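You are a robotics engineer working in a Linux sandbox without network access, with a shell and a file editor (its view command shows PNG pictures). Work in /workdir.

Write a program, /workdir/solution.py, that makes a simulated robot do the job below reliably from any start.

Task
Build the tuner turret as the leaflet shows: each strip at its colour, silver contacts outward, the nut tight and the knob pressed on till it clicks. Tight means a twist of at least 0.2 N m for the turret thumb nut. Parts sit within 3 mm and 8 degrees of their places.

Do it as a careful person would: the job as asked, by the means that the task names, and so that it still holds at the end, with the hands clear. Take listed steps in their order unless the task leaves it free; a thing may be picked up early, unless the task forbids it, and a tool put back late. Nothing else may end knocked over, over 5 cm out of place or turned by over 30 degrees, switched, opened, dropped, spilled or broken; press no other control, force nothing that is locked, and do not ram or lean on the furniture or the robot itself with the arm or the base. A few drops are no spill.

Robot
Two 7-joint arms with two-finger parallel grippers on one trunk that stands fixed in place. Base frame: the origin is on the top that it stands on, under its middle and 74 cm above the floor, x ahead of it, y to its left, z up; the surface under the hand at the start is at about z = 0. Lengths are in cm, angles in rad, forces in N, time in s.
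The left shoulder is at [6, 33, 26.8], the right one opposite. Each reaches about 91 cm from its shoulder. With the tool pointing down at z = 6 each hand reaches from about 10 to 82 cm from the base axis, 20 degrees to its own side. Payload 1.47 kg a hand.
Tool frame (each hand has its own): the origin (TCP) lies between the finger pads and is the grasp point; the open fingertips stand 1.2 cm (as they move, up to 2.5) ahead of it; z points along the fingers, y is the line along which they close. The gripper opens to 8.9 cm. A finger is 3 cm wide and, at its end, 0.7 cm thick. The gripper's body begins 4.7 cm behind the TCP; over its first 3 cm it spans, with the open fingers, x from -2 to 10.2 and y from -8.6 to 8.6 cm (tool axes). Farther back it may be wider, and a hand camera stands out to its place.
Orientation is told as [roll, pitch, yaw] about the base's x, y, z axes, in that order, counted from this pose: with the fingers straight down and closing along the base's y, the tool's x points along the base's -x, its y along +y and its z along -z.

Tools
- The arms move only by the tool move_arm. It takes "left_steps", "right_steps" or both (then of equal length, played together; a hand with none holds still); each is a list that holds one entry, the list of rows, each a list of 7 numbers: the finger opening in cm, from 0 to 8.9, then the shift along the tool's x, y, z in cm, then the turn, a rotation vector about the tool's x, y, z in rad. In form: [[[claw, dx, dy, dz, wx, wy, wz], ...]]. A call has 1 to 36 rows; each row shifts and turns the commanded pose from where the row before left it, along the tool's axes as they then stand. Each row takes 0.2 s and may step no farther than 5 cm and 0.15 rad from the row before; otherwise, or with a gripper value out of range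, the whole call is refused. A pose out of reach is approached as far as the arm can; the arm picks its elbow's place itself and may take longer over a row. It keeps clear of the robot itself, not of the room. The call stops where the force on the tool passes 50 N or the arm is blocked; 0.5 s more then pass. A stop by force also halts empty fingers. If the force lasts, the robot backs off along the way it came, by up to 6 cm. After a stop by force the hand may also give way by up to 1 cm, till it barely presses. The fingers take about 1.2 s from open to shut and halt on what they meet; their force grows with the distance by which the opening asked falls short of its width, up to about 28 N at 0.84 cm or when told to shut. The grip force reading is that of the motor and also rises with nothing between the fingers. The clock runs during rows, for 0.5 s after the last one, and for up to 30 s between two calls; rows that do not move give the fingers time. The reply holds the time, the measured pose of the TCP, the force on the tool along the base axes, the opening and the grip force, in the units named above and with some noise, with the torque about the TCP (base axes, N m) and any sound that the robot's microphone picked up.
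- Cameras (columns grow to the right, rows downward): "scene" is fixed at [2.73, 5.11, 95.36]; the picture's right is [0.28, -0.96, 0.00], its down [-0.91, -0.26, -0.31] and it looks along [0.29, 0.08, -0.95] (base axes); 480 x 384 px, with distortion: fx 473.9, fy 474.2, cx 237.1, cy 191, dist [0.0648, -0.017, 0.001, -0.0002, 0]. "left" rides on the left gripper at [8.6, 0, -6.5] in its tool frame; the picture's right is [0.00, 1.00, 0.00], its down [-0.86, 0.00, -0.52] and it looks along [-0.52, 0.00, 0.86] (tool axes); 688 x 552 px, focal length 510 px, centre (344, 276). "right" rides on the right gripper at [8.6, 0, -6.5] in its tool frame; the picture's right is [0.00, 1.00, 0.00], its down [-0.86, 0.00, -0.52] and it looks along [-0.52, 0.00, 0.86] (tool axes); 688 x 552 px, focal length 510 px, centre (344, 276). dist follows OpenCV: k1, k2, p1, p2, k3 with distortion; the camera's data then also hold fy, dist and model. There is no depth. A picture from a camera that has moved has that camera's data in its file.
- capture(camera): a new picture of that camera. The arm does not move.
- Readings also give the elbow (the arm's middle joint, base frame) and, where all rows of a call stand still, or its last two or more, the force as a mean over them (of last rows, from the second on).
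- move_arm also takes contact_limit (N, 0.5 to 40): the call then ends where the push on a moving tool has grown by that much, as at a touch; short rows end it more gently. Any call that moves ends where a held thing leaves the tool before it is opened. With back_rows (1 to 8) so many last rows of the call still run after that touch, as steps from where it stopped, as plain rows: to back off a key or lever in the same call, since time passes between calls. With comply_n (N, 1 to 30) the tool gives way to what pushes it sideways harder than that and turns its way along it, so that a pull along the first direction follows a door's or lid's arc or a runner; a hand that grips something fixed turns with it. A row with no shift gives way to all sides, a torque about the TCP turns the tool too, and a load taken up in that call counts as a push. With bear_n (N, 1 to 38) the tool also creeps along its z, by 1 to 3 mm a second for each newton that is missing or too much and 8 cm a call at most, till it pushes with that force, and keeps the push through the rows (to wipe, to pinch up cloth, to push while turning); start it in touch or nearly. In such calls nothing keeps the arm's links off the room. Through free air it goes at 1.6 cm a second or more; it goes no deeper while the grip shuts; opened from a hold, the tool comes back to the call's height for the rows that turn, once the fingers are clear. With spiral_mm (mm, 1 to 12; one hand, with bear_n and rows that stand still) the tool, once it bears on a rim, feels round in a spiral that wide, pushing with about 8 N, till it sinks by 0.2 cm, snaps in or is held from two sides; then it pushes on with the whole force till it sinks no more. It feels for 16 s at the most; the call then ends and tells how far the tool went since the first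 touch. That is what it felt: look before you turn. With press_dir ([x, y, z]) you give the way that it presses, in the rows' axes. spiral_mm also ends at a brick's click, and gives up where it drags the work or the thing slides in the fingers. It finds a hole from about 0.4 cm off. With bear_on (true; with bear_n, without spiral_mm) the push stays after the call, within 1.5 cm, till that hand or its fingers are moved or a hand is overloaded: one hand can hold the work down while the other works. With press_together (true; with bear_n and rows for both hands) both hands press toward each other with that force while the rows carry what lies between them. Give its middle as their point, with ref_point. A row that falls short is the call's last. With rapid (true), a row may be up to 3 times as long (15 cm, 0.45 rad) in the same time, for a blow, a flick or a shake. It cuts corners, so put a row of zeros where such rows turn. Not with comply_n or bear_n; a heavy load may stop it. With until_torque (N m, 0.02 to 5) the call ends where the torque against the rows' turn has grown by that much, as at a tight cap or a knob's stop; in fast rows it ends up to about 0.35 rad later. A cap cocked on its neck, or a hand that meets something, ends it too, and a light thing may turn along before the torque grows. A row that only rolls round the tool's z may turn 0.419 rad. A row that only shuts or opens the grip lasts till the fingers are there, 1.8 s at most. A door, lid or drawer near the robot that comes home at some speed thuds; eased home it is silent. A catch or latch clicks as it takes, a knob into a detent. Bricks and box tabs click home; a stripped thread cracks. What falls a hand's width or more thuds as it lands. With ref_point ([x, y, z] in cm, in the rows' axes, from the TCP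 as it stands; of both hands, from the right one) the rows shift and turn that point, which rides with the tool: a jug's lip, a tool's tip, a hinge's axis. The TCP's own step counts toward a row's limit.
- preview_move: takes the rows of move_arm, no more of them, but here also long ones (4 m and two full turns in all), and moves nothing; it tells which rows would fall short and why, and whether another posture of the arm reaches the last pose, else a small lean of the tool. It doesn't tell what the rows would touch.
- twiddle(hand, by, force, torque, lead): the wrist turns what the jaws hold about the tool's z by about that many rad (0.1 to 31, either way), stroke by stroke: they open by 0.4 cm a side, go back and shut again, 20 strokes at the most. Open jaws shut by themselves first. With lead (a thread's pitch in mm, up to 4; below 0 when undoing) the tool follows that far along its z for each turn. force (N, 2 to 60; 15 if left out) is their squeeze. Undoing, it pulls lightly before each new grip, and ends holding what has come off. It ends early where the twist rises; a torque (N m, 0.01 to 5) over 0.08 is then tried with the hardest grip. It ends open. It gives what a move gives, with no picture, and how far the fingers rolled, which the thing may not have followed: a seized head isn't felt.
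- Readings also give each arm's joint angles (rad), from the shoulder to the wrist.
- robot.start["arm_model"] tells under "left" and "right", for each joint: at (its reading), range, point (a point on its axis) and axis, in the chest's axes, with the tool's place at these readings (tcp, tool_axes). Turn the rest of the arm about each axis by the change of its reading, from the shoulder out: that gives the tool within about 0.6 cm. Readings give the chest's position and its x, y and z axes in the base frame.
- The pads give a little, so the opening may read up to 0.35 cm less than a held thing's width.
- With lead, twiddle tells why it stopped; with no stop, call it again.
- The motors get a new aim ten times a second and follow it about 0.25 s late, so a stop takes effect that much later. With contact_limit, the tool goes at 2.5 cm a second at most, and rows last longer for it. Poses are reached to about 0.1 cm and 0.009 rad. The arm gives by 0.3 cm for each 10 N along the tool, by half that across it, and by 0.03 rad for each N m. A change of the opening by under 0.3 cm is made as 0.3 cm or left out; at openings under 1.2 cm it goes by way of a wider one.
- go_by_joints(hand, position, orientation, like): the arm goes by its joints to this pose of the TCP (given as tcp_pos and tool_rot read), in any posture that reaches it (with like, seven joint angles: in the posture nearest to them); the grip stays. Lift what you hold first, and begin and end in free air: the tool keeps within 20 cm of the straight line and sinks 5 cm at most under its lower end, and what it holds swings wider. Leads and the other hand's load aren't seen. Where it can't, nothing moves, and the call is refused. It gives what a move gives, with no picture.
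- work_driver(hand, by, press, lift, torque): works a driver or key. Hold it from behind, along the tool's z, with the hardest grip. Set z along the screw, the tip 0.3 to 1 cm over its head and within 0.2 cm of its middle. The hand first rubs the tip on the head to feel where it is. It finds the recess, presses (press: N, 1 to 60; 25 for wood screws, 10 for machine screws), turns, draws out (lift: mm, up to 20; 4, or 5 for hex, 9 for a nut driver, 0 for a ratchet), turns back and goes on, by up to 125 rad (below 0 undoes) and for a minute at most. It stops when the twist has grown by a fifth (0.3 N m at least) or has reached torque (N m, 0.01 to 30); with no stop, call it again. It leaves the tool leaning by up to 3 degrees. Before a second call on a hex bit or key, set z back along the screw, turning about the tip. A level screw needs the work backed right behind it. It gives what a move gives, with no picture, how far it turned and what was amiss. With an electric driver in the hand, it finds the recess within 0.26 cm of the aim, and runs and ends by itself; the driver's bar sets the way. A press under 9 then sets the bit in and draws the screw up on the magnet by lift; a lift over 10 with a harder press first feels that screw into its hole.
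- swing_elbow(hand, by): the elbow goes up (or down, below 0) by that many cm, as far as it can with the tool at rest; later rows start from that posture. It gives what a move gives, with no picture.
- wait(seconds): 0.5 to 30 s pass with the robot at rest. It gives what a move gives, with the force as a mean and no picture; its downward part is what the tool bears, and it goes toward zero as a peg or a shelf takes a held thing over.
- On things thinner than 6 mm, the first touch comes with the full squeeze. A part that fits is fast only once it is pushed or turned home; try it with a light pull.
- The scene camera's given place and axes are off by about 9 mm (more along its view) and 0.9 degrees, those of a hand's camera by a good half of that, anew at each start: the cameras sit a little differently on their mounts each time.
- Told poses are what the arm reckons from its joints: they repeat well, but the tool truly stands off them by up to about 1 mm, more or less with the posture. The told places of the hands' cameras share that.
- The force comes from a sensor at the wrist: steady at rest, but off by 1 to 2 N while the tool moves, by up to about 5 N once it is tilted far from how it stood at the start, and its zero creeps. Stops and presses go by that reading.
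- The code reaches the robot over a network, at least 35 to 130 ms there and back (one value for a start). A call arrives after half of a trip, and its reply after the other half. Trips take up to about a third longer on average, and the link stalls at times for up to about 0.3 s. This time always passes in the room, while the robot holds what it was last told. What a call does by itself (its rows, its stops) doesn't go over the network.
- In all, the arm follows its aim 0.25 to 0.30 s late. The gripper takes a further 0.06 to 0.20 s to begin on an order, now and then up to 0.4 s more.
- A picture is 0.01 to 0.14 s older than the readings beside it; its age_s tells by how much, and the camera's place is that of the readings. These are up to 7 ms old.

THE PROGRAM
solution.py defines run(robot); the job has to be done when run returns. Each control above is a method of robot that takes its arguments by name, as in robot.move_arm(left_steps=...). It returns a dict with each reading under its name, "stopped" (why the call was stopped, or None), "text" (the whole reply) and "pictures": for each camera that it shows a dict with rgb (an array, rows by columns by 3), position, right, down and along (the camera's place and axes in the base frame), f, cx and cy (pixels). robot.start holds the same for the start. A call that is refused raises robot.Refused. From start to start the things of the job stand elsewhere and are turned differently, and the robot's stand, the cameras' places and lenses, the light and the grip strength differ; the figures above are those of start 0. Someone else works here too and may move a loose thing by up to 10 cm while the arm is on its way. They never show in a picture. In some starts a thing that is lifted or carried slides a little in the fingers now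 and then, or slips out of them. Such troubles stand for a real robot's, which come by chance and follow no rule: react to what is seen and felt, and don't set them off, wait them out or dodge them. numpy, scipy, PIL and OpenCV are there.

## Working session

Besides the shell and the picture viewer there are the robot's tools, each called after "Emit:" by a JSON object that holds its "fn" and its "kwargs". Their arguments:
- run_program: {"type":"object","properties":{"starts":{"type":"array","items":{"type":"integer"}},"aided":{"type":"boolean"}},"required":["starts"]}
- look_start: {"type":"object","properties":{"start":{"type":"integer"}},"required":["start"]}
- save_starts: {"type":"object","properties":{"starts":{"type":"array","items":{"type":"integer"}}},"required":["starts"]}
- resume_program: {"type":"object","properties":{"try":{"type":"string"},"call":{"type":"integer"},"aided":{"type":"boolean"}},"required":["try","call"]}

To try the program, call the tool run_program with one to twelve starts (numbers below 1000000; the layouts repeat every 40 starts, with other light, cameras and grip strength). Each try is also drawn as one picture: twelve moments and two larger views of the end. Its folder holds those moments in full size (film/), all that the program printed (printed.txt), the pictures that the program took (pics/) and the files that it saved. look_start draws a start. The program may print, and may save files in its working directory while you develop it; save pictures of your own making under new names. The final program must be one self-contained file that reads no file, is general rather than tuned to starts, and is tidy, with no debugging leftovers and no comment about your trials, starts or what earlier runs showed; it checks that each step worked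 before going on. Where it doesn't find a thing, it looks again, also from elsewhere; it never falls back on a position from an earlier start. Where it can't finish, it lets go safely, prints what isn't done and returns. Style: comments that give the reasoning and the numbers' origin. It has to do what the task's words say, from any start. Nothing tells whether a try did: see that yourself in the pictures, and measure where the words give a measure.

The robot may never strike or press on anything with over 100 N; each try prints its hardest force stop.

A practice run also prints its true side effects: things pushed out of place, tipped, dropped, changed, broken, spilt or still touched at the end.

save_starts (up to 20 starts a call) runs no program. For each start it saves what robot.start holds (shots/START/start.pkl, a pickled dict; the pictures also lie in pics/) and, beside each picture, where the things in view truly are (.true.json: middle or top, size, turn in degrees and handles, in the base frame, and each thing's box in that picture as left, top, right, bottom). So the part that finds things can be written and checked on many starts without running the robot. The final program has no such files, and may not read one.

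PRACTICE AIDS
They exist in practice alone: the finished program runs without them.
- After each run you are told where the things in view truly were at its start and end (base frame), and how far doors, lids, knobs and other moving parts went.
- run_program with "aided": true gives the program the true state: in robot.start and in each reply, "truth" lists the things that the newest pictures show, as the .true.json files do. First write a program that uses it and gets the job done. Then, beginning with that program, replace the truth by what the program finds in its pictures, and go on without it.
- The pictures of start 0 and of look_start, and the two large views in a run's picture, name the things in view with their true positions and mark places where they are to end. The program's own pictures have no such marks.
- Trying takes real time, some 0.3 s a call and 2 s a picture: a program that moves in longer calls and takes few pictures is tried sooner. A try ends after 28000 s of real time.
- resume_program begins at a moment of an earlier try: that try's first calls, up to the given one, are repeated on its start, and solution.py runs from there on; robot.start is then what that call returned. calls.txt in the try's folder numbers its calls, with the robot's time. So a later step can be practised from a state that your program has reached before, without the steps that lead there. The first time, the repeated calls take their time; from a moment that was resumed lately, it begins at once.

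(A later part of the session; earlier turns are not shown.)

```bash
cd /workdir && sed -n 420,800p src/g_task.py
```

```text
        """Sets a thing on the bench or a strip into a socket."""
        rig, thing, strip = self.rig, hold.thing, isinstance(hold.thing, Strip)
        yaw = self.carry(hold, release(thing, place), yaws, solids)
        if yaw is None:
            raise Slip(thing, self.unload(hold), "couldn't be carried to its place")
        rig.glide(hold.hand, *hold.tool_pose(place + 3.5 * UP, yaw))
        there = self.sink(hold, release(thing, place) + 0.3 * strip * UP, yaw, 0.5 if strip else 1.0)
        self.let_go(hold)
        if strip and not there:
            raise Slip(thing, place, "didn't go into a socket")
        thing.place, thing.yaw = place, yaw if strip else 0.0

    def insert(self, hold):
        """Puts a strip into its slot or a part on the spindle."""
        rig, thing, hand = self.rig, hold.thing, hold.hand
        # A strip is let go 1.4 cm early, before the fingers meet its neighbours' heads, and slides home.
        rim, gap, depth = (DRUM_TOP, 3.5, thing.seat + 1.7) if isinstance(thing, Strip) else (
            SPINDLE_TOP, 0.6, REST.get(thing, thing.seat))
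        for _ in range(3):
            seat, yaws = self.seats(thing)
            yaw = self.carry(hold, seat, yaws)
            if yaw is None:
                break
            centre = self.spindle(hand)
            if centre is None:
                continue
            compare(thing, hold, rig.pose(hand))
            place = seat + at_height(centre - self.drum[:2], 0)
            rig.glide(hand, *hold.tool_pose(at_height(place, rim + gap), yaw), step=1.5)
            try:
                home = self.sink(hold, at_height(place, depth), yaw, 0.7)
            except Slip as slip:
                if slip.place[2] > rim - 0.8:
                    raise
                home = True                 # once in the slot or on the spindle, it can only slide down
            if home:
                tool = rig.pose(hand)
                self.let_go(hold)
                return tool
            rig.rise(hand)
        self.put_back(hold)
        raise Setback(f"the {thing.name} didn't go into place")

    def fit(self, thing):
        rig = self.rig
        for _ in range(8):
            try:
                hold = self.fetch(thing)
                tool = self.insert(hold)
                if thing is STAR:
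                    self.true_star(hold.hand, tool)
                elif isinstance(thing, Strip):
                    self.check_strip(thing, hold.hand, tool)
                return
            except Setback as setback:
                reason = setback
                log("SETBACK", setback, getattr(setback, "place", ""))
            self.back_off(thing)
            if isinstance(reason, Slip):
                self.regain(thing, reason.place)
            elif isinstance(thing, Strip) or not self.search(thing, [rig.look(rig.busy)]):
                self.regain(thing, thing.place)
            if norm(thing.place - self.seats(thing)[0]) < 1.2:      # it fell just where it belongs
                if thing is STAR:
                    hand, yaw, _, centre = self.over_spindle(STAR, STAR.seat, STAR.width + 1.0, (0.0,))
                    self.true_star(hand, grasp_pose(STAR, at_height(centre, STAR.seat), yaw, 0.0))
                return
        raise Trouble(reason)

    def back_off(self, thing):
        rig = self.rig
        if rig.claw[rig.busy] < thing.width + 1:
            rig.grip(rig.busy, thing.width + 1.0)
        rig.rise(rig.busy)

    # ----- A thing that has gone astray -----

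    def nooks(self, thing):
        """In detail, the solids that it may lie on or lean against, and the holes that it may have slid into."""
        block, R = self.block, turn(2, self.block[2])
        solids = list(dict(self.rig.solids, block=Solid(block, BLOCK_TOP, half=BLOCK_HALF, yaw=block[2]),
                           drum=Solid(self.drum, DRUM_TOP, radius=4.4), mast=Solid((0, 0), 7, radius=5)).values())
        solids += [Solid(SHOULDER[hand], top, radius) for hand in HANDS for top, radius in ((11, 5.2), (1.2, 7))]
        for part in PARTS:
            if part in self.done:
                solids += [Solid(self.drum, part.seat + high, radius) for radius, _, high in part.body]
            elif part is not thing:
                solids.append(Solid(part.place, part.height, part.radius))
        holes = []
        for strip, socket in zip(self.strips, self.sockets):
            seat, (yaw,) = self.seats(strip)
            if strip in self.done:
                solids.append(Solid(seat, seat[2] + strip.height, half=(0.6, 0.6), yaw=yaw))
            else:
                holes.append(Hole(seat, yaw, DRUM_TOP))
            if strip in self.done or strip is thing:
                place = at_height(block, HEAD_TOP - strip.height) + R @ SOCKETS[socket]
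                holes += [Hole(place, block[2], BLOCK_TOP), Hole(place + 2 * SHAFT * R[:, 0], block[2] + PI, BLOCK_TOP)]
            else:
                solids.append(Solid(strip.place, HEAD_TOP, half=(0.6, 0.6), yaw=strip.yaw))
        return solids, holes if isinstance(thing, Strip) else [Hole(at_height(self.drum, REST.get(thing, thing.seat)), 0.0, 0.0)]

    def look_round(self, target, distance, slant, first):
        """Pictures of a place from three sides. Beside the drum, they are all taken from the open."""
        x, y = self.drum[:2] - target[:2]
        beside = 4 < np.hypot(x, y) < 10 and target[2] < 6
        sides = np.arctan2(y, x) + np.array([-1.0, 0.0, 1.0]) if beside else first + YAWS[::4]
        return list(filter(None, (self.look_at(target, distance, side + np.array([-0.4, 0, 0.4]), slant) for side in sides)))

    def seek(self, thing, near, solids, holes):
        """Looks for it from three sides, then closer at what seems to be it. Other things score up to 1.6, so
        short of that it also looks all round the drum and farther afield; round things roll 20 cm and more."""
        beside = [(self.drum + 6 * heading(yaw), 32, 6) for yaw in YAWS[::3] if norm((near - self.drum)[:2]) < 20]
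        afield = [(place, 40, 18) for place in near + 22 * turn(2, YAWS[::2])[..., 0]
                  if -8 < place[0] < 52 and place[1] < self.rig.wall - 3]
        sightings = []
        for target, *first_look in [(near, 40, 18), *beside, *afield, (near, 40, 18)]:
            target, slant = at_height(target, 2), 0.4
            for distance, reach, first in ((*first_look, PI / 6), (30, 3, PI / 2)):
                views = self.look_round(target, distance, slant, first)
                log("SEEK", thing.name, reach, target.round(2).tolist(), len(views))
                sighting = views and find_stray(views, thing, target, reach, solids, holes)
                if not sighting or sighting.score < 1.1:
                    break
                target, slant = sighting.pose[:3], 0.4 + 0.3 * abs(np.cos(sighting.pose[4]))    # a steep one from lower down
            else:
                if sighting.score > (1.3 if sighting.hole and isinstance(thing, Strip) else 1.62):
                    return sighting
                sightings += [sighting] * int(sighting.score > 1.3)
        # What lies where the bench was taken up before is less likely to be it, and far to the right it is the neighbours'.
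        taken = Litter(self.views).room == 0
        sightings = [s for s in sightings if s.pose[1] > self.drum[1] - 30 or not map_values(taken, s.pose)]
        if not sightings:
            raise Trouble(f"the {thing.name} wasn't found")
        return max(sightings, key=lambda s: s.score - 0.2 * map_values(taken, s.pose) - 0.007 * norm(s.pose[:2] - near[:2]))

    def stray_stops(self, ways, goals, solids):
        """Stops over a stray thing from which one of these ways to take it leads on to one of the goals (place, yaw)."""
        rig, found = self.rig, []
        for (cost, thing, frame, tool), hand in product(ways, HANDS):
            hold, claw = Hold(thing, hand, tool, frame), thing.width + 1.0
            poses = [(tool[0] + height * UP, tool[1]) for height in np.linspace(CARRY, 0, 4)]
            cost += AWKWARD * sum(norm(stop.pose[0] - poses[0][0]) < 0.8 for stop in rig.shunned)
            starts = rig.stops([hand], {0: poses}, claw, cost, solids=solids)
            onward = {}
            for k, (place, yaw) in enumerate(goals if starts else ()):
                end, axes = hold.tool_pose(place + EARLY * UP, yaw)
                if clearance(end + np.vstack([finger_points(thing.width), finger_points(claw)]) @ axes.T, solids).min() > 0.2:
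                    onward[k] = [hold.tool_pose(point, yaw) for point in way_down(release(thing, place))]
            end = min(rig.stops([hand], onward, thing.width, solids=solids), key=lambda stop: stop.cost, default=None)
            found += [start._replace(cost=start.cost + end.cost, choice=(thing, frame, tool, *goals[end.choice]))
                      for start in starts if end]
        return found

    def strip_grasps(self, strip, sighting, solids, holes):
        """Yields tiers of stops over a strip that lies or leans. Its foot is too small to stand it on the bench, so it
        goes into a free socket. If no hand can do that, it is first laid out in the open so that one can."""
        sockets = [(hole.place, hole.yaw) for hole in holes if hole.rim == BLOCK_TOP]
        standing, laying = strip_ways(strip, sighting.pose, sighting.side, solids)
        yield self.stray_stops(standing, sockets, solids)
        spot = self.free_spot()
        handy = (yaw for yaw in sighting.pose[3] + 5 * YAWS[1:] if any(stop.cost < AWKWARD for stop in self.stray_stops(
            strip_ways(strip, np.r_[spot + 0.6 * UP, yaw, PI / 2], sighting.side, solids)[0], sockets, solids)))
        goals = [(spot, yaw) for yaw in islice(handy, 4)]
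        log("handy", spot, [round(np.degrees(yaw)) % 360 for _, yaw in goals])
        for k in range(0, len(laying) if goals else 0, 10):
            yield self.stray_stops(laying[k:k + 10], goals, solids)

    def part_grasps(self, part, sighting, solids):
        """Yields tiers of stops over a part that has to be turned up or brought out into the open."""
        ways, spot, litter = part_ways(part, sighting.pose, solids), self.free_spot(), Litter(self.views)
        for k in range(0, len(ways), 6):
            yield self.stray_stops(ways[k:k + 6], [(spot, yaw) for yaw in YAWS], solids + [litter])

    def rake_stops(self, spot, shift, solids):
        """Yields tiers of stops from which the shut fingers' lowest edge gets down to a spot and on by `shift`."""
        for lean in (0.2, 0.5, 0.8, 1.05):
            ways = {}
            for yaw, side in product(YAWS, np.arange(8) * PI / 4):
                R = rotation(lean * heading(yaw + side)) @ tool_axes(yaw)
                fingers = finger_points(0.0) @ R.T
                place = spot - fingers[fingers[:, 2] < fingers[:, 2].min() + 0.05].mean(0)
                if clearance(place + fingers + np.linspace(0, shift, 3)[:, None], solids).min() > 0.1:
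                    ways[yaw, side] = [(point, R) for point in (*np.linspace(place + CARRY * UP, place, 4), place + shift)]
            yield self.rig.stops(HANDS, ways, 0.0, solids=solids)

    def rake(self, thing, sighting, solids):
        """Drags a thing that the fingers can't get round 4 cm toward the open, with a fingertip on its top."""
        rig, middle, goal = self.rig, sighting.pose[:3], self.free_spot()
        core = middle + shape_of(thing).core @ stray_axes(sighting.pose, sighting.side).T

        def gain(shift):
            way = core + np.linspace(shift / 4, shift, 4)[:, None]
            room = np.min([solid.distance(way) for solid in solids if solid.top > middle[2]], (0, 2))
            return np.minimum(room, 8).sum() - 0.2 * norm(middle + shift - goal)

        shift = max((4 * heading(yaw) for yaw in YAWS), key=gain)
        stop = rig.travel(self.rake_stops(middle + thing.radius * shift / 8 + 0.3 * UP, shift, solids), 0.0)
        if stop is None:
            raise Trouble(f"the fingers can't get at the {thing.name}")
        log("rake", stop.hand, stop.choice, shift)
        (place, R), hand = stop.pose, stop.hand
        rig.glide(hand, place - (CARRY - 6) * UP)
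        if rig.glide(hand, place - CARRY * UP, step=0.2, contact_limit=3)["stopped"]:
            rig.rows(hand, [[0.0, *(shift @ R / 16), 0, 0, 0]] * 16, bear_n=4, press_dir=(-UP @ R).tolist())
        rig.rise(hand)

    def check_facing(self, strip, solids, holes):
        """Which side of a lying strip was up is easily mistaken; once it stands in a socket, it shows which way it faces."""
        views = self.look_round(strip.place + 5 * UP, 30, 0.6, 0.0)
        if views:
            both_ways = [hole for hole in holes if norm(hole.place - strip.place) < 1]
            strip.place, strip.yaw, _ = find_stray(views, strip, strip.place, 0, solids, both_ways).hole
            log("facing", strip.place, strip.yaw)

    def regain(self, thing, near):
        """Finds the thing and sees to it that it can be fetched as at first: a strip in a socket, a part upright
        in the open. One that has fallen into its own place stays there."""
        rig, strip = self.rig, isinstance(thing, Strip)
        for attempt in range(10):
            if strip:
                self.follow_block(thing)
            solids, holes = self.nooks(thing)
            homes = [hole.place for hole in holes if hole.rim == BLOCK_TOP or norm(hole.place - self.seats(thing)[0]) < 1]
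            sighting = self.seek(thing, near, solids, holes)
            near, R = sighting.pose[:3], stray_axes(sighting.pose, sighting.side)
            compare_stray(thing, sighting)
            foot = near - thing.height / 2 * UP
            room = min(solid.distance(foot) for solid in solids) - thing.radius
            in_the_open = not strip and foot[2] < 0.2 and (room > 0.5 or attempt > 1)
            if (abs(R[2, 2]) if thing is COLLAR else R[2, 2]) > 0.99 and (in_the_open or norm(foot - homes).min() < 0.6):
                thing.place, thing.yaw = foot, np.arctan2(R[1, 0], R[0, 0]) * strip
                thing.view = rig.look(rig.busy)
                return
            stop = rig.travel(self.strip_grasps(thing, sighting, solids, holes) if strip else self.part_grasps(thing, sighting, solids), 1.7)
            if stop is None:
                self.rake(thing, sighting, solids)
                thing.misses.append(near)       # whatever still lies there is something else
                continue
            load, frame, tool, place, yaw = stop.choice
            log("stray", stop.hand, "stand" if load is thing else "lay", load.width, round(stop.cost, 1), tool[0], tool_angles(tool[1]), place, round(yaw, 2))
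            try:
                self.put_down(self.seize(load, frame, stop, tool, 8.0), place, [yaw], solids)
                if load is thing:
                    self.check_facing(thing, solids, holes)
                    return
                near = place
            except Setback as setback:
                log("SETBACK stray", setback, getattr(setback, "place", ""))
                if isinstance(setback, Slip):
                    near = setback.place
                else:
                    thing.misses.append(near)
                self.back_off(load)
        raise Trouble(f"the {thing.name} can't be stood up")

    # ----- Finishing touches -----

    def check_strip(self, strip, hand, tool):
        """Looks whether the strip, let go from the pose `tool`, slid home, and pushes it there if not."""
        rig, (seat, (yaw,)) = self.rig, self.seats(strip)
        rig.swivel(hand, 0.4)               # else the spindle may hide the head
        view = rig.look(hand)
        lift = head_lift(view, seat + at_height(sight_drum(view, self.drums[hand], False)[0] - self.drum[:2], 0), yaw)
        log("lift", lift)
        if lift < 0.35:
            return
        # Shut fingertips that lean meet the head at its edge, 0.6 cm off its middle.
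        along = tool[1][:, 2]
        home = seat + (strip.height + 0.6 * norm(along[:2]) / -along[2]) * UP - FINGER * along
        rig.grip(hand, 0.0)
        rig.glide(hand, home + 3 * UP, tool[1])
        rig.glide(hand, home - 0.1 * UP, step=0.3, contact_limit=10)
        stuck = rig.pose(hand)[0][2] > home[2] + 0.25
        rig.rise(hand)
        if stuck:
            raise Trouble(f"the {strip.name} doesn't go all the way into its slot")

    def true_star(self, hand, tool):
        """Turns the star till its teeth point at the strips. Its hub has flats, so any grip turns it a
        little, but not one from the pose `tool` in which it was let go."""
        rig, seat = self.rig, at_height(self.drums[hand], STAR.seat)
        for _ in range(4):
            pose, support = fit_star(rig.look(hand), seat)
            off = wrap(pose[2] - self.drum[2], PI / 6)
            log("star", support, np.degrees(off))
            if abs(off) < 0.05:
                return
            rig.glide(hand, tool[0] + 2 * UP, tool[1])
            rig.glide(hand, tool[0] + 0.05 * UP, step=0.5, contact_limit=6)
            rig.grip(hand, 0.0)
            tool = seat + turn(2, -off) @ (tool[0] - seat), turn(2, -off) @ tool[1]
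            rig.glide(hand, tool[0] + 0.05 * UP, tool[1])
            rig.grip(hand, STAR.width + 1.0)
            rig.rise(hand)
        raise Trouble("the detent star doesn't stay in line with the strips")

    def over_spindle(self, thing, height, claw, rolls):
        """Brings an upright hand over the spindle, with room to go down to the thing at `height` and to
        roll by one of `rolls`. Returns the hand, its yaw, that roll and the spindle's place."""
        rig = self.rig
        for _ in range(3):
            ways = {yaw: descent(thing, at_height(self.drum, height), yaw, 0.0) for yaw in YAWS}
            stop = rig.travel((rig.stops(self.drums, {(yaw, roll): way for yaw, way in ways.items()}, claw, k, roll)
                               for k, roll in enumerate(rolls)), claw)
            centre = stop and self.spindle(stop.hand)
            if centre is not None:
                return stop.hand, *stop.choice, centre
        raise Trouble(f"no hand gets straight over the {thing.name}")

    def tighten(self):
        """Runs the nut down its six turns with a light grip, then pulls it tight with the hardest."""
        rig, claw, height = self.rig, NUT.width + 1.2, REST[NUT]
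        hand, yaw, roll, centre = self.over_spindle(NUT, NUT.seat, claw, (2.4, 1.2))
        wanted, firm, seated = TIGHT, 0, False
        for _ in range(int(55 / roll) + 10):
            rig.glide(hand, *grasp_pose(NUT, at_height(centre, height), yaw, 0.0), claw=claw, step=1.0)
            if not seated:
                seated = rig.call("twiddle", hand=hand, by=roll, force=15, torque=0.08, lead=1.25)["stopped"]
                rig.aim[hand] = rig.pose(hand)
                height = max(NUT.seat, height - 0.125 * roll / (2 * PI))
                continue
            rig.grip(hand, 0.0)
            # The torque is counted from the grip's own, so it has to be reached three times.
            if rig.rows(hand, [[0.0, 0, 0, 0, 0, 0, 0.05]] * 20, until_torque=wanted)["stopped"]:
                firm += 1
            else:
                wanted, seated = max(0.23, wanted - 0.02), firm > 0
            rig.grip(hand, claw)
            if firm == 3:
                break
        rig.rise(hand)
        if firm < 3:
            raise Trouble("the thumb nut didn't get tight")

    def press_knob(self):
        """Presses on the middle of the knob with the fingers shut, harder each time, until it clicks."""
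        rig = self.rig
        hand, _, _, centre = self.over_spindle(KNOB, KNOB.seat + KNOB.height - KNOB.tips, 0.0, (0.0,))
        rig.glide(hand, at_height(centre, KNOB.seat + KNOB.height - 0.3 + FINGER), step=0.2, contact_limit=4)
        clicked = any("heard: snap" in rig.rows(hand, [[0.0, *STILL]] * 15, bear_n=force)["text"] for force in (28, 33, 38))
        rig.rise(hand)
        if not clicked:
            raise Trouble("the knob didn't click")

    def build(self):
        """The leaflet's steps: the strips by their numbers, then the stack on the spindle."""
        self.prepare()
        for thing in self.strips + PARTS:
            tag(thing.name)
            self.fit(thing)
            if thing is NUT:
                self.tighten()
            if thing is KNOB:
                self.press_knob()
            self.done.append(thing)
            self.rig.shunned.clear()

    def withdraw(self):
        """Puts down what a hand still holds, and takes the arms out of the way."""
        rig = self.rig
        for way, hold in product((self.put_back, self.unload), list(rig.holds.values())):
            if hold.hand in rig.holds:
                with suppress(Trouble):
                    way(hold)
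        for hand in HANDS:
            rig.rise(hand)
            rig.park(hand)


def run(robot):
    job = Job(robot)
    try:
        job.build()
    except Trouble as trouble:
        print(f"Stopped: {trouble}. Not done:", ", ".join(thing.name for thing in job.strips + PARTS if thing not in job.done))
    try:
        job.withdraw()
    except Trouble as trouble:
        print(f"The arms aren't put away: {trouble}.")
```

```bash
cd /workdir && cat src/e_more.py; cat src/a_head.py
```

```text
# ---------------------------------------------------------------------------------------------
# A thing that has slipped out of the fingers may lie or lean anywhere, or have fallen into a hole.
# ---------------------------------------------------------------------------------------------

# What it may lie on: the bench, the block's top and its side, and the drum's base.
GROUNDS = np.array([(100, 118, 99), (165, 128, 86), (70, 57, 34), (185, 177, 155)])
LAMPS = np.array([1.05, 1.0, 0.93])
SHADE, GLARE = np.array(list(product(np.geomspace(0.3, 1.2, 7), (0, 10, 22, 36, 54, 78)))).T[..., None]
CLOUD = np.random.default_rng(0).uniform(-1, 1, (500, 3))
SHAFT = 0.25                # a strip's shaft has its middle this far ahead of the head's

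# `pose` is x, y and z of the middle, then yaw and tilt; `side` counts quarter turns about the thing's own axis.
Sighting = namedtuple("Sighting", "score pose side hole")
Hole = namedtuple("Hole", "place yaw rim")
# A point that the fingers can take, the direction they close in, the width there, and how far down the thing they may go.
Grip = namedtuple("Grip", "point across width floor", defaults=[-np.inf])


def box_edges(low, high):
    corners = [np.where(corner, high, low) for corner in product((0, 1), repeat=3)]
    return joined(*(line(a, b, int(norm(b - a) / 0.4)) for a, b in product(corners, corners) if (a != b).sum() == 1 == (a < b).sum()))


class StripShape:
    """A strip about its middle."""

    # Head, neck, board, foot and coil, each from its low to its high corner; all but the coil have the strip's colour.
    boxes = np.array([[(-0.6, -0.6, 2.0), (0.6, 0.6, 3.4)], [(-0.1, -0.6, 1.4), (0.6, 0.6, 2.0)],
                      [(0.3, -0.6, -2.6), (0.6, 0.6, 1.4)], [(-0.1, -0.57, -3.38), (0.55, 0.57, -2.6)],
                      [(-0.05, -0.21, -2.6), (0.3, 0.21, 1.4)]])
    core = np.array([(0, 0, 2.7), (SHAFT, 0, 0), (SHAFT, 0, -2.4)])
    # For each side, the tilts and heights of the middle with which it rests on a flat. With its contacts up, its foot droops.
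    rests = [((0.0, 3.4), (1.5, 0.41) if side == 2 else (PI / 2, 0.6)) for side in range(4)]
    # By the head, the middle or the foot, or end to end.
    grips = [Grip(point, np.eye(3)[axis], width) for point, axis, width in (
        ((0, 0, 2.7), 1, 1.2), ((0, 0, 2.7), 0, 1.2), ((0.2, 0, -0.4), 1, 1.2), ((0.3, 0, -0.4), 0, 0.7),
        ((0.2, 0, -2.9), 1, 1.15), ((0.25, 0, -2.9), 0, 0.7), ((0.2, 0, 0), 2, 6.8))]
    leans, skews = np.radians([0, 7, -7, 15, -15, 30, -30, 45, -45]), (0, 0.35, -0.35)

    def __init__(self, strip):
        self.colours = [COLOURS[STRIPS[strip.slot]]]
        self.rivals = [rgb for rgb in COLOURS.values() if rgb not in self.colours]
        self.lines = joined(*(box_edges(*box) for box in self.boxes[:4]),
                            *(line((0.1, y, -2.6), (0.1, y, 1.4), 12) for y in (-0.22, 0.22)),
                            *(placed(circle(0.12, 0, 4), [0.66, 0, z], turn(1, PI / 2)) for z in np.linspace(-2.25, 0.65, 6)))

    def edges(self, sight):
        return self.lines

    def entries(self, points, sight, shrink):
        """How far behind each point the line of sight enters each piece."""
        ends = (self.boxes + [[shrink], [-shrink]] - points[:, None, None]) / (sight + 1e-9)
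        enter, leave = ends.min(2).max(-1), ends.max(2).min(-1)
        return np.where(enter < leave, enter, np.inf)

    @staticmethod
    def guesses(heads, agreed, solids):
        """Yields the poses and sides of the likeliest sticks that start at one of these patches of the colour."""
        heads = (heads[:80, None] + np.outer([-0.4, 0, 0.4], UP)).reshape(-1, 3)
        angles = np.array([(yaw, tilt) for tilt in np.arange(12) * PI / 18
                           for yaw in np.linspace(0, 2 * PI, int(60 * np.sin(tilt)) + 1, endpoint=False)])
        ways = (turn(2, angles[:, 0]) @ turn(1, angles[:, 1]))[:, :, 2]
        sticks = heads[:, None, None] - ways[:, None] * np.linspace(0, 5.6, 10)[:, None]
        scores = (agreed(sticks, 0.1, 0.15) * (clearance(sticks, solids) > 0.15)).mean(-1)
        middles = heads[:, None] - 2.7 * ways
        for _ in range(8):
            i, j = np.unravel_index(scores.argmax(), scores.shape)
            yaw, tilt = angles[j]
            yield from product((np.r_[middles[i, j], yaw, tilt], np.r_[middles[i, j], yaw + PI, PI - tilt]), range(4))
            scores[norm(middles - middles[i, j]) < 1.2] = 0


class PartShape:
    """A round part about its middle."""

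    core, rivals = np.zeros((1, 3)), []
    leans, skews = np.radians([0, 15, -15, 30, -30, -34, 45, 55, 60, 65]), (0,)

    def __init__(self, part):
        half = part.height / 2
        self.colours, self.body = part.colours, np.array(part.body) - [0, half, half]
        rims = {(part.radius, z) for z in part.body[0][1:]} | {*part.circles, (0.43, 0)}
        self.rims = joined(*(circle(radius, z - half, 24) for radius, z in sorted(rims)))
        # On its side the knob rests on its skirt and its top's edge; the discs don't stay on edge.
        side = (1.73, 1.62) if part is KNOB else (PI / 2, part.radius)
        self.rests = [[(0.0, half), side, (PI, half)]]
        self.grips = [Grip((0, 0, (low + high) / 2), heading(yaw), 2 * radius, max(self.body[:k, 2], default=-np.inf) + 0.1)
                      for k, (radius, low, high) in enumerate(self.body) for yaw in np.arange(6) * PI / 6]
        if part is STAR:                    # the pads meet the tips of its teeth
            self.grips[:6] = [grip._replace(width=4.3) for grip in self.grips[:6]]

    def edges(self, sight):
        """Its rims, and the flanks that stand out against the ground along this line of sight."""
        aside = np.cross(UP, sight) / (norm(sight[:2]) + 1e-9)
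        return joined(self.rims, *(line(side * radius * aside + low * UP, side * radius * aside + high * UP,
                                        int(10 * (high - low) * norm(sight[:2]) / norm(sight) / radius))
                                   for radius, low, high in self.body for side in (1, -1)))

    def entries(self, points, sight, shrink):
        """How far behind each point the line of sight enters each piece."""
        radius, low, high = (self.body + [-shrink, shrink, -shrink]).T
        square = sight[:2] @ sight[:2] + 1e-9
        nearest = -points[:, :2] @ sight[:2, None] / square
        inside = radius ** 2 - norm(points[:, :2] + nearest * sight[:2])[:, None] ** 2
        chord, ends = np.sqrt(np.maximum(inside, 0) / square), (np.array([low, high])[:, None] - points[:, 2:]) / (sight[2] + 1e-9)
        enter, leave = np.maximum(nearest - chord, ends.min(0)), np.minimum(nearest + chord, ends.max(0))
        return np.where(enter < leave, enter, np.inf)

    def guesses(self, patches, agreed, solids):
        """Yields the ways in which it may rest at the best patches of its colour on the bench, and at the best elsewhere."""
        levels = flat_under(patches, solids)
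        low = (levels == 0) & (patches[:, 2] < 3)
        for group in (np.c_[patches, levels][low], np.c_[patches, levels][~low]):
            for _ in range(6):
                for (*patch, level), (tilt, height) in product(group[:1], self.rests[0]):
                    middle = at_height(patch, level + height) if patch[2] < level + 3 else patch
                    yield from ((np.r_[middle, yaw, tilt], 0) for yaw in np.arange(8 if 0 < tilt < PI else 1) * PI / 4)
                group = group[norm(group - group[:1]) > 1.5]

    def outlined(self, views, area, solids):
        """Yields the poses in which its rims fit best on the low solids in an area, where its colour may hardly stand out."""
        levels = flat_under(area, solids)
        for tilt, height in self.rests[0][::2]:
            middles = (area + (levels + height)[:, None] * UP)[levels > 0]
            middles = middles[clearance(middles, solids) > height - 0.1]
            scores = sum(sweep(view, *placed(self.rims, 0, turn(1, tilt)), middles) for view in views) if len(middles) else ()
            for _ in range(4 if len(scores) else 0):
                middle = middles[scores.argmax()]
                scores[norm(middles - middle) < 1] = 0
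                yield np.r_[middle, 0, tilt]

    def leaning(self, middle, solids):
        """The poses in which it may lean on something next to this place."""
        ground = at_height(middle, flat_under(middle, solids) + 0.5)
        yaws = [yaw for yaw in np.arange(8) * PI / 4 if clearance(ground - self.body[0, 0] * heading(yaw), solids) < 0.3]
        return [np.r_[at_height(middle, max(middle[2], ground[2] + 0.9)), yaw + flip, abs(flip - 0.45)] for yaw in yaws for flip in (0, PI)]


def shape_of(thing):
    return StripShape(thing) if isinstance(thing, Strip) else PartShape(thing)


def stray_axes(poses, side):
    return turn(2, poses[..., 3]) @ turn(1, poses[..., 4]) @ turn(2, side * PI / 2)


def clearance(points, solids):
    return np.min([points[..., 2]] + [solid.distance(points) for solid in solids], 0)


def flat_under(points, solids):
    """The height of the bench, or of the low solid on it, under these points."""
    return np.max([solid.top * (solid.distance(points * [1, 1, 0]) < 0) for solid in solids if solid.top <= BLOCK_TOP], 0)


def likeness(view, shape):
    """For each pixel, the chance that it shows one of the shape's colours, in some shade and glare, and no other."""
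    def traits(rgb):
        return np.concatenate([hue(rgb) / 0.05, np.log(rgb.mean(-1, keepdims=True) + 20) / 0.15], -1).astype(np.float32)

    def misfit(rgb, gloss):
        looks = traits(SHADE * rgb + gloss * GLARE * LAMPS)
        rarity = ((np.log(SHADE / 0.8) / 0.6) ** 2 + (GLARE / 50) ** 2)[:, 0].astype(np.float32)
        return (norm(looks) ** 2 + rarity - 2 * seen @ looks.T).min(-1) + norm(seen) ** 2

    seen = traits(view.image)
    own = np.min([misfit(rgb * LAMPS, 1.0) for rgb in shape.colours], 0)
    rivals = np.min([misfit(ground, 0.4) for ground in GROUNDS] + [misfit(rgb * LAMPS, 1.0) + 3 for rgb in shape.rivals], 0)
    chance = expit((np.minimum(rivals, 14) - own) / 2) * (view.fingers == 0)
    chance[[0, -1]] = chance[:, [0, -1]] = 0
    return chance.astype(np.float32)


def find_stray(views, thing, near, reach, solids, holes):
    """The best Sighting in one of the holes or, with a `reach`, that far round `near`. Below 1.3 it is none."""
    # On the spindle these two have the colour of what is under them, and only their edges tell: 0.6 of them are met, else 0.3.
    if thing in (PLATE, STAR):
        if np.median([fit_part(view, thing, holes[0].place)[1] for view in views]) > 0.5:
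            return Sighting(2.0, np.r_[holes[0].place + thing.height / 2 * UP, 0, 0], 0, holes[0])
        holes = []
    shape, rng = shape_of(thing), np.random.default_rng(0)
    chances, cloud = [likeness(view, shape) for view in views], CLOUD * (np.array([thing.radius, thing.radius, thing.height / 2]) + 0.55)

    screens = [solid for solid in solids if solid.radius > 4 and solid.distance(near) < reach + 12]

    def agreed(points, blur, spread):
        """How much all views show patches of the colour at these points that are no wider than the thing."""
        values = []
        for view, chance in zip(views, chances):
            cm = view.focal / norm(view.camera()[0] - near)
            grown, wide = (np.ones((2 * int(r * cm) + 1,) * 2, np.uint8) for r in (spread, thing.radius + 0.3 + blur + spread))
            chance = cv2.dilate(cv2.GaussianBlur(chance, (0, 0), blur * cm), grown)
            values.append(view.sample(view.pixels(points), np.sqrt(cv2.morphologyEx(chance, cv2.MORPH_TOPHAT, wide))))
        return 0.6 * np.mean(values, 0) + 0.4 * np.min(values, 0)

    def fits(poses, side, edge_weight, rim=-np.inf):
        """How well the colour (up to 1) and the edges (up to their weight) above the height `rim` fit in each view, at nearly equal poses."""
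        mean, turned, scores = poses.mean(0), stray_axes(poses, side).swapaxes(1, 2), []
        R = stray_axes(mean, side)
        probes = cloud[mean[2] + cloud @ R[2] > rim]
        for view, chance in zip(views, chances):
            sight = mean[:3] - view.camera()[0]
            if rim < 0 and (clearance(mean[:3] - np.linspace(0.05, 0.35, 12)[:, None] * sight, screens) < -0.2).any():
                scores.append(np.full(len(poses), 0.35 * (1 + edge_weight)))    # out of sight, which speaks neither for nor against
                continue
            enter = shape.entries(probes, sight @ R, 0.0)
            coloured = np.isfinite(enter.min(1)) & (enter.argmin(1) < 4)
            weights = (coloured - coloured.mean()) / (coloured.var() + 1e-3) / len(probes)
            scores.append(view.sample(view.pixels(probes @ turned + poses[:, None, :3]), chance) @ weights)
            if edge_weight:
                points, tangents = shape.edges(sight @ R)
                free = (shape.entries(points, sight @ R, 0.04).min(1) > 0) & (mean[2] + points @ R[2] > rim)
                pixels, normals = edge_pixels(view, points[free] @ turned + poses[:, None, :3], tangents[free] @ turned)
                slope = norm(view.sample(pixels + normals) - view.sample(pixels - normals))
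                scores[-1] += edge_weight * (view.shows(pixels) * slope / (slope + 15)).mean(1)
        return np.array(scores)

    def rate(poses, side, hole, edge_weight):
        """Poses that nearly rest on a flat are made to do so. They count more, as do those in a hole; those
        inside a solid or where the fingers found nothing count less."""
        if hole:
            return fits(poses, side, edge_weight, hole.rim + 0.3) + 0.1
        level, resting = flat_under(poses[:, :3], solids), False
        for tilt, height in shape.rests[side]:
            close = (np.abs(poses[:, 4] - tilt) < 0.12) & (np.abs(poses[:, 2] - level - height) < 0.35)
            poses[close, 2], poses[close, 4] = level[close] + height, tilt
            resting = resting | close
        core = shape.core @ stray_axes(poses, side).swapaxes(1, 2) + poses[:, None, :3]
        sunk = np.clip(0.25 - clearance(core, solids), 0, 0.25).sum(1)
        missed = sum(norm(poses[:, :3] - miss) < 1 for miss in thing.misses)
        return fits(poses, side, edge_weight) + 0.1 * resting - sunk - 0.2 * missed

    def improved(sighting, spread, edge_weight):
        _, pose, side, hole = sighting
        freedom = [0.3, 0.3, 0, 0, 0] if hole else [1, 1, 1.5, 0.3 / max(abs(np.sin(pose[4])), 0.15), 0.4]
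        poses = pose + spread * rng.normal(size=(120, 5)) * freedom
        if hole:                            # its place is known to 0.2 cm
            poses[:, :2] = np.clip(poses[:, :2], hole.place[:2] - 0.2, hole.place[:2] + 0.2)
        best = poses[np.argsort(-rate(poses, side, hole, edge_weight).mean(0))[:6]].mean(0, keepdims=True)
        return Sighting(rate(best, side, hole, edge_weight).mean(), best[0], side, hole)

    def refined(sightings, *stages):
        for spread, edge_weight, kept in stages:
            sightings = sorted((improved(sighting, spread, edge_weight) for sighting in sightings), key=lambda s: -s.score)
            marks = [np.r_[s.pose[:3], stray_axes(s.pose, s.side)[:, 2], s.side, bool(s.hole)] for s in sightings]
            sightings = [s for k, s in enumerate(sightings) if all(norm(marks[k] - mark) > 0.25 for mark in marks[:k])][:kept]
        return sightings

    cells = grid(reach, 0.3)[:, :, None] + at_height(near, 0) + np.arange(0.3, max(solid.top for solid in solids if solid.top < 16) + 1, 0.3)[:, None] * UP
    patches = agreed(cells, thing.radius / 2, 0.0)
    peaks = (patches == maximum_filter(patches, 3)) & (patches > 0.1)
    patches = cells[peaks][np.argsort(-patches[peaks])]
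    size = max(thing.height, 2 * thing.radius)                  # it can't be farther than this from what bears it
    bearers = [solid.top * (solid.distance(patches * [1, 1, 0]) < size) for solid in solids if solid.top < LEAFLET_TOP]
    patches = patches[(clearance(patches, solids) > 0.2) & (patches[:, 2] < np.max(bearers, 0) + size)]
    tries = [Sighting(0, pose, side, None) for pose, side in (shape.guesses(patches, agreed, solids) if len(patches) and reach else ())]
    tries += [Sighting(0, np.r_[hole.place + thing.height / 2 * UP, hole.yaw, 0], 0, hole) for hole in holes]
    # The colour draws a pose in from afar, and the edges make it exact.
    tries = refined(tries, (0.35, 0, 32), (0.25, 0, 20), (0.18, 0.5, 12), (0.14, 1, 8), (0.1, 1.5, 6))
    if isinstance(thing, Part):
        area = grid(reach, 0.15).reshape(-1, 3) + at_height(near, 0)
        tries = refined(tries + [Sighting(0, pose, 0, None) for pose in shape.outlined(views, area, solids)], (0.07, 2, 8))
        leaning = [Sighting(0, pose, 0, None) for sighting in tries[:4] for pose in shape.leaning(sighting.pose[:3], solids)]
        tries += refined(leaning, (0.25, 0.5, 12), (0.18, 1, 8), (0.14, 1.5, 6), (0.1, 2, 4), (0.1, 2, 4))
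    tries = refined(tries, (0.07, 2, 4), (0.05, 2, 4), (0.03, 2, 4))
    log("stray tries", [(round(float(s.score), 2), s.side, s.pose.round(2).tolist(), bool(s.hole)) for s in tries[:3]])
    return tries[0] if tries else Sighting(0.0, np.r_[near, 0, 0], 0, None)


# How far a grip's point may lie off the pads' middle line and behind their tips, and the share of a strip's head that they then miss.
BITES = np.array(list(product(np.linspace(-1.5, 1.5, 11), [0], (0.8, 0.55, 0.42, 0.33, 0.24, 0.15))))
BITE_LACKS = 1 - np.minimum((2.2 - np.abs(BITES[:, 0])) / 1.6, 1) * (BITES[:, 2] + 0.6) / 1.4 + 0.02 * np.abs(BITES[:, 0])


def finger_points(opening):
    """Points all over both fingers' pads and their backing, in the tool's frame."""
    one = np.array(list(product(np.linspace(-1.5, 1.5, 5), (0, 0.7), range(5))) + list(product((-0.9, 0, 0.9), (1.4,), range(1, 5))))
    one = one * [1, 1, -1] + [0, opening / 2, reach_of_tips(opening)]
    return np.vstack([one, one * [1, -1, 1]])


def stray_grips(shape, middle, R, solids):
    """Yields the tool poses in which the fingers get round a thing, each with the number of its grip, what
    its bite lacks, and by how much the pads are out of true with the thing."""
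    solids = [solid for solid in solids if solid.distance(middle) < 12]
    for (number, grip), sign, lean, skew in product(enumerate(shape.grips), (1, -1), shape.leans, shape.skews):
        y = sign * R @ grip.across
        y = y if abs(y[2]) > 0.1 else y * [1, 1, 0] / norm(y[:2])      # level, so that both fingers get down equally far
        if abs(y[2]) > 0.6 or (skew and grip.across[2]):
            continue
        z = (y * y[2] - UP) / np.sqrt(1 - y[2] ** 2)
        axes = rotation(skew * R[:, 2]) @ np.c_[np.cross(y, z), y, z] @ turn(1, lean)
        places = middle + R @ grip.point + (BITES - [0, 0, reach_of_tips(grip.width)]) @ axes.T
        fingers = places[:, None] + np.vstack([finger_points(grip.width), finger_points(grip.width + 1.0)]) @ axes.T
        free = (clearance(fingers, solids) > 0.12) & ((fingers - middle) @ R[:, 2] > grip.floor)
        lacks = np.where(free.all(1), BITE_LACKS, np.inf)
        if np.isfinite(lacks.min()):
            yield (places[lacks.argmin()], axes), number, lacks.min(), abs(skew)
from collections import namedtuple
from contextlib import suppress
from functools import cached_property
from itertools import chain, islice, product

import cv2
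import numpy as np
from scipy.ndimage import maximum_filter
from scipy.optimize import least_squares, linear_sum_assignment
from scipy.spatial.transform import Rotation
from scipy.special import expit

PI = np.pi
UP = np.array([0.0, 0.0, 1.0])
HANDS = ("left", "right")


def other_hand(hand):
    return HANDS[1 - HANDS.index(hand)]


def turn(axis, angle):
    """Rotation matrices about base axis 0, 1 or 2, for one angle or an array of them."""
    angle = np.asarray(angle, float)
    i, j = (axis + 1) % 3, (axis + 2) % 3
    R = np.zeros(angle.shape + (3, 3))
    R[..., axis, axis] = 1
    R[..., i, i] = R[..., j, j] = np.cos(angle)
    R[..., j, i] = np.sin(angle)
    R[..., i, j] = -np.sin(angle)
    return R


def rotation(vector):
    return cv2.Rodrigues(np.asarray(vector, float))[0]


def rotation_vector(R):
    return Rotation.from_matrix(R).as_rotvec()


def wrap(angle, period=2 * PI):
    return (angle + period / 2) % period - period / 2


def heading(angle):
    return np.array([np.cos(angle), np.sin(angle), 0.0])


def at_height(place, z):
    return np.array([place[0], place[1], z], float)


def norm(v):
    return np.linalg.norm(v, axis=-1)


TOOL_DOWN = np.diag([-1.0, 1.0, -1.0])      # the tool's axes at roll = pitch = yaw = 0


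def tool_axes(yaw, pitch=0.0, roll=0.0):
    """The tool's axes; the camera then rides on the side that faces away from `yaw`."""
    return turn(2, yaw) @ turn(1, pitch) @ turn(0, roll) @ TOOL_DOWN


def tool_angles(R):
    return Rotation.from_matrix(R @ TOOL_DOWN).as_euler("xyz")
```

```bash
cd /workdir && for d in runs/046_*; do echo == $d; grep -h "^DROP\|^STRAY\|^rake\|^BEFORE\|^AFTER\|^SETBACK\|^TROUBLE\|^facing\|^stray [lr]\|^FITTED" $d/log.txt | cut -c1-200 | head -24; done; sed -n 1,60p src/e_find.py; cat dev/ds.py
```

```text
== runs/046_start170
FITTED red strip 188.0
DROP orange strip [25.34 -0.85 17.96]
SETBACK the orange strip slipped out of the fingers [25.34 -0.85 17.96]
STRAY orange strip score 1.99 side 0 hole False [22.37 -5.08  1.64  4.7   1.92] err [-0.03  0.02  0.04] tilt 110 108
stray right lay 1.2 1.0 [22.37 -5.53  3.28] [0.   0.   1.56] [33.2 -7.4  0. ] 17.79
STRAY orange strip score 2.06 side 0 hole False [33.22 -7.39  0.6   5.23  1.57] err [0.02 0.01 0.  ] tilt 90 90
stray right stand 1.2 1.2 [ 34.89 -10.33   2.98] [ 0.    0.79 -1.05] [23.32 16.68  0.5 ] 2.74
facing [23.32 16.68  0.5 ] 2.7443368332412366
FITTED orange strip 482.9
FITTED yellow strip 517.0
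DROP retaining plate [18.28 -2.49 17.95]
SETBACK the retaining plate slipped out of the fingers [18.28 -2.49 17.95]
STRAY retaining plate score 2.11 side 0 hole False [15.51 -5.18  0.7  -0.22  3.14] err [ 0.01 -0.08 -0.1 ] tilt 180 174
stray right lay 6.0 3.0 [15.79 -6.06  3.07] [ 0.    0.79 -1.27] [33.2 -7.4  0. ] 1.57
STRAY retaining plate score 1.71 side 0 hole False [32.33 -0.98  0.7  -0.13  3.14] err [0.03 0.02 0.  ] tilt 180 180
BEFORE ([32.3, -1.0, 0.7], 180) drum [22.01  2.99  3.15]
rake right (np.float64(4.71238898038469), np.float64(4.71238898038469)) [ 3.46 -2.    0.  ]
AFTER ([32.3, -1.0, 0.7], 180)
STRAY retaining plate score 2.37 side 0 hole False [32.3  -1.01  0.7   0.02  3.14] err [ 0.   -0.01  0.  ] tilt 180 180
BEFORE ([32.3, -1.0, 0.7], 180) drum [22.01  2.99  3.15]
rake right (np.float64(5.235987755982989), np.float64(3.9269908169872414)) [ 3.46 -2.    0.  ]
AFTER ([32.3, -1.0, 0.7], 180)
TROUBLE time cap
== runs/046_start171
DROP red strip [31.49  6.07 18.03]
SETBACK the red strip slipped out of the fingers [31.49  6.07 18.03]
STRAY red strip score 2.26 side 2 hole False [37.04  9.28  0.41  7.42  1.5 ] err [0.04 0.08 0.01] tilt 86 86
stray left stand 1.2 1.3 [38.52 12.46  3.11] [0.   0.79 1.13] [28.4  23.96  0.5 ] 6.29
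facing [28.4  23.96  0.5 ] 6.293185307179586
FITTED red strip 354.3
FITTED orange strip 394.2
FITTED yellow strip 426.5
DROP retaining plate [25.2  14.58 17.96]
SETBACK the retaining plate slipped out of the fingers [25.2  14.58 17.96]
STRAY retaining plate score 1.79 side 0 hole False [30.37 19.13  0.7  -0.88  3.14] err [-0.03 -0.07  0.  ] tilt 180 180
BEFORE ([30.4, 19.2, 0.7], 180) drum [27.01  7.98  3.14]
rake left (np.float64(4.1887902047863905), np.float64(0.7853981633974483)) [ 3.46 -2.    0.  ]
AFTER ([30.0, 19.2, 0.7], 180)
TROUBLE time cap
== runs/046_start173
FITTED red strip 178.0
FITTED orange strip 212.4
DROP yellow strip [31.97 26.22 18.03]
SETBACK the yellow strip slipped out of the fingers [31.97 26.22 18.03]
STRAY yellow strip score 2.43 side 2 hole False [35.38 23.23  0.41  4.79  1.5 ] err [-0.02 -0.07  0.01] tilt 86 86
stray left stand 1.2 2.2 [35.63 19.94  3.32] [-0.    0.79 -1.49] [23.07 38.84  0.5 ] 6.38
facing [23.07 38.84  0.5 ] 6.3828539778177475
FITTED yellow strip 399.6
DROP retaining plate [21.21 31.17 18.03]
SETBACK the retaining plate slipped out of the fingers [21.21 31.17 18.03]
STRAY retaining plate score 2.14 side 0 hole False [17.15 34.    1.07  8.05  2.68] err [-0.05  0.   -0.03] tilt 154 154
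BEFORE ([17.2, 34.0, 1.1], 154) drum [27.   28.01  3.15]
rake left (np.float64(4.71238898038469), np.float64(1.5707963267948966)) [-0. -4.  0.]
AFTER ([17.2, 34.0, 1.1], 154)
TROUBLE time cap
# ---------------------------------------------------------------------------------------------
# The things of the job and how they are found. Sizes were measured in close pictures.
# ---------------------------------------------------------------------------------------------

# Channels 2 to 13, as they follow each other clockwise round the drum.
COLOURS = {"red": (190, 45, 45), "orange": (225, 120, 35), "yellow": (225, 195, 45), "green": (45, 140, 65),
           "blue": (40, 85, 190), "purple": (115, 55, 165), "grey": (135, 140, 145), "white": (230, 230, 225),
           "brown": (105, 65, 40), "black": (30, 30, 32), "pink": (230, 130, 175), "teal": (35, 160, 160)}
STRIPS = list(COLOURS)
SLOT_ANGLES = -np.arange(12) * PI / 6       # from the red slot, whose direction is the drum's yaw
DOTS, PATCHES = (2.2, 7.88), (5.6, 1.35)    # radius and height of the drum's two rings of colours
DRUM_TOP, SPINDLE_TOP = 7.85, 16.2
DRUM_BODY = [(4.55, 1.5, 7.6), (0.75, 7.9, 9.7), (0.48, 7.9, 16.3)]
_SECTOR = joined(circle(0.41, DOTS[1], 12, DOTS[0]), rectangle(PATCHES[0], 0, PATCHES[1], 0.805, 1.005, 3),
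                 rectangle(3.51, 0, DRUM_TOP, 0.44, 0.64, 2))
DRUM_EDGES = joined(*(placed(_SECTOR, 0, R) for R in turn(2, SLOT_ANGLES)))

# The part of the bench that the arms can work on, as a map with squares of MAP_STEP.
MAP_STEP = 0.2
MAP = grid(64, MAP_STEP)[90:485] + [30, 18, 0]


def hue(rgb):
    """Two numbers for a colour's hue and strength; glare, which adds white, hardly turns them."""
    rgb = np.asarray(rgb, np.float32)
    red, green, blue = rgb[..., 0], rgb[..., 1], rgb[..., 2]
    return np.stack([red - green, 0.58 * (red + green) - 1.15 * blue], -1) / (rgb.mean(-1, keepdims=True) + 40)


def ring_scores(view, area, ring, yaws):
    """How well a ring of the twelve colours fits at each yaw and each square of a map."""
    radius, z = ring
    pixels = view.pixels(area + z * UP)
    seen = cv2.blur(hue(view.sample(pixels)) * view.shows(pixels)[..., None], (3, 3))
    power = (seen ** 2).sum(-1)
    wanted = hue(list(COLOURS.values()))
    wanted = (wanted - wanted.mean(0)) / np.linalg.norm(wanted - wanted.mean(0))
    step, scores = area[1, 0, 0] - area[0, 0, 0], []
    for yaw in yaws:
        match, total = 0, 0.1
        for colour, angle in zip(wanted, yaw + SLOT_ANGLES):
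            shift = tuple(-np.round(radius * heading(angle)[:2] / step).astype(int))
            match, total = match + np.roll(seen @ colour, shift, (0, 1)), total + np.roll(power, shift, (0, 1))
        scores.append(np.maximum(match / np.sqrt(total), 0))
    return np.array(scores, np.float32)


def find_drum(views):
    """The drum's rough place and yaw, or None. Both rings have to agree: the leaflet shows one, too."""
    yaws, total = np.arange(36) * PI / 18, 0
    for view in views:
        dots, patches = (np.array([cv2.dilate(s, np.ones((7, 7))) for s in ring_scores(view, MAP, ring, yaws)])
                         for ring in (DOTS, PATCHES))
        total = total + (dots * patches) ** 2
    total = np.array([cv2.blur(s, (7, 7)) for s in total])
    k, i, j = np.unravel_index(total.argmax(), total.shape)
    log("drum score", total.max())
    return np.r_[MAP[i, j, :2], yaws[k]] if total.max() > 0.12 else None


"""python dev/ds.py: the first looks after each induced drop, with the truth"""
exec(open('/workdir/dev/S.py').read())
import re
def cases(pattern):
    out=[]
    for d in sorted(_g.glob('/workdir/runs/'+pattern)):
        pics=[]; cur=None; done=[]; k=0
        for l in open(d+'/log.txt'):
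            if l.startswith('DROP'): cur=re.match(r'DROP (\w+ \w+|knob)',l).group(1); cur=cur if not cur.startswith('knob') else 'knob'; k=0
            if l.startswith('FITTED'): done.append(' '.join(l.split()[1:-1])); cur=None
            if l.startswith('picture'): pics.append(d+'/'+l.split()[1]+'.pkl')
            if l.startswith('SEEK') and cur:
                m=re.match(r'SEEK (.*) (\d+) (\[.*\]) (\d)',l)
                out.append(dict(run=d.split('/')[-1],name=cur,k=k,reach=int(m.group(2)),target=np.array(eval(m.group(3))),files=pics[-int(m.group(4)):],done=list(done))); k+=1
            if l.startswith('stray tries') and cur and out: out[-1]['tries']=eval(l[12:].replace('np.float64',''))
            if l.startswith(('BEFORE','stray l','stray r')): cur=None
    return out
def truth_in(name,files):
    key=name.replace(' strip',' channel')
    for f in files:
        for t in pickle.load(open(f,'rb'))['truth'] or []:
            if t['name'].startswith(key) or (key.split()[-1] in t['name'] and 'channel' not in key): return t
def setting(c):
    s=int(c['run'][-3:]); job=staged(s,c['run'],0)
    job.done=[t for t in job.strips+PARTS if t.name in c['done']]
    thing=[t for t in job.strips+PARTS if t.name==c['name']][0]
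    for p in PARTS: p.misses=[]
    return job,thing,*job.nooks(thing)
```

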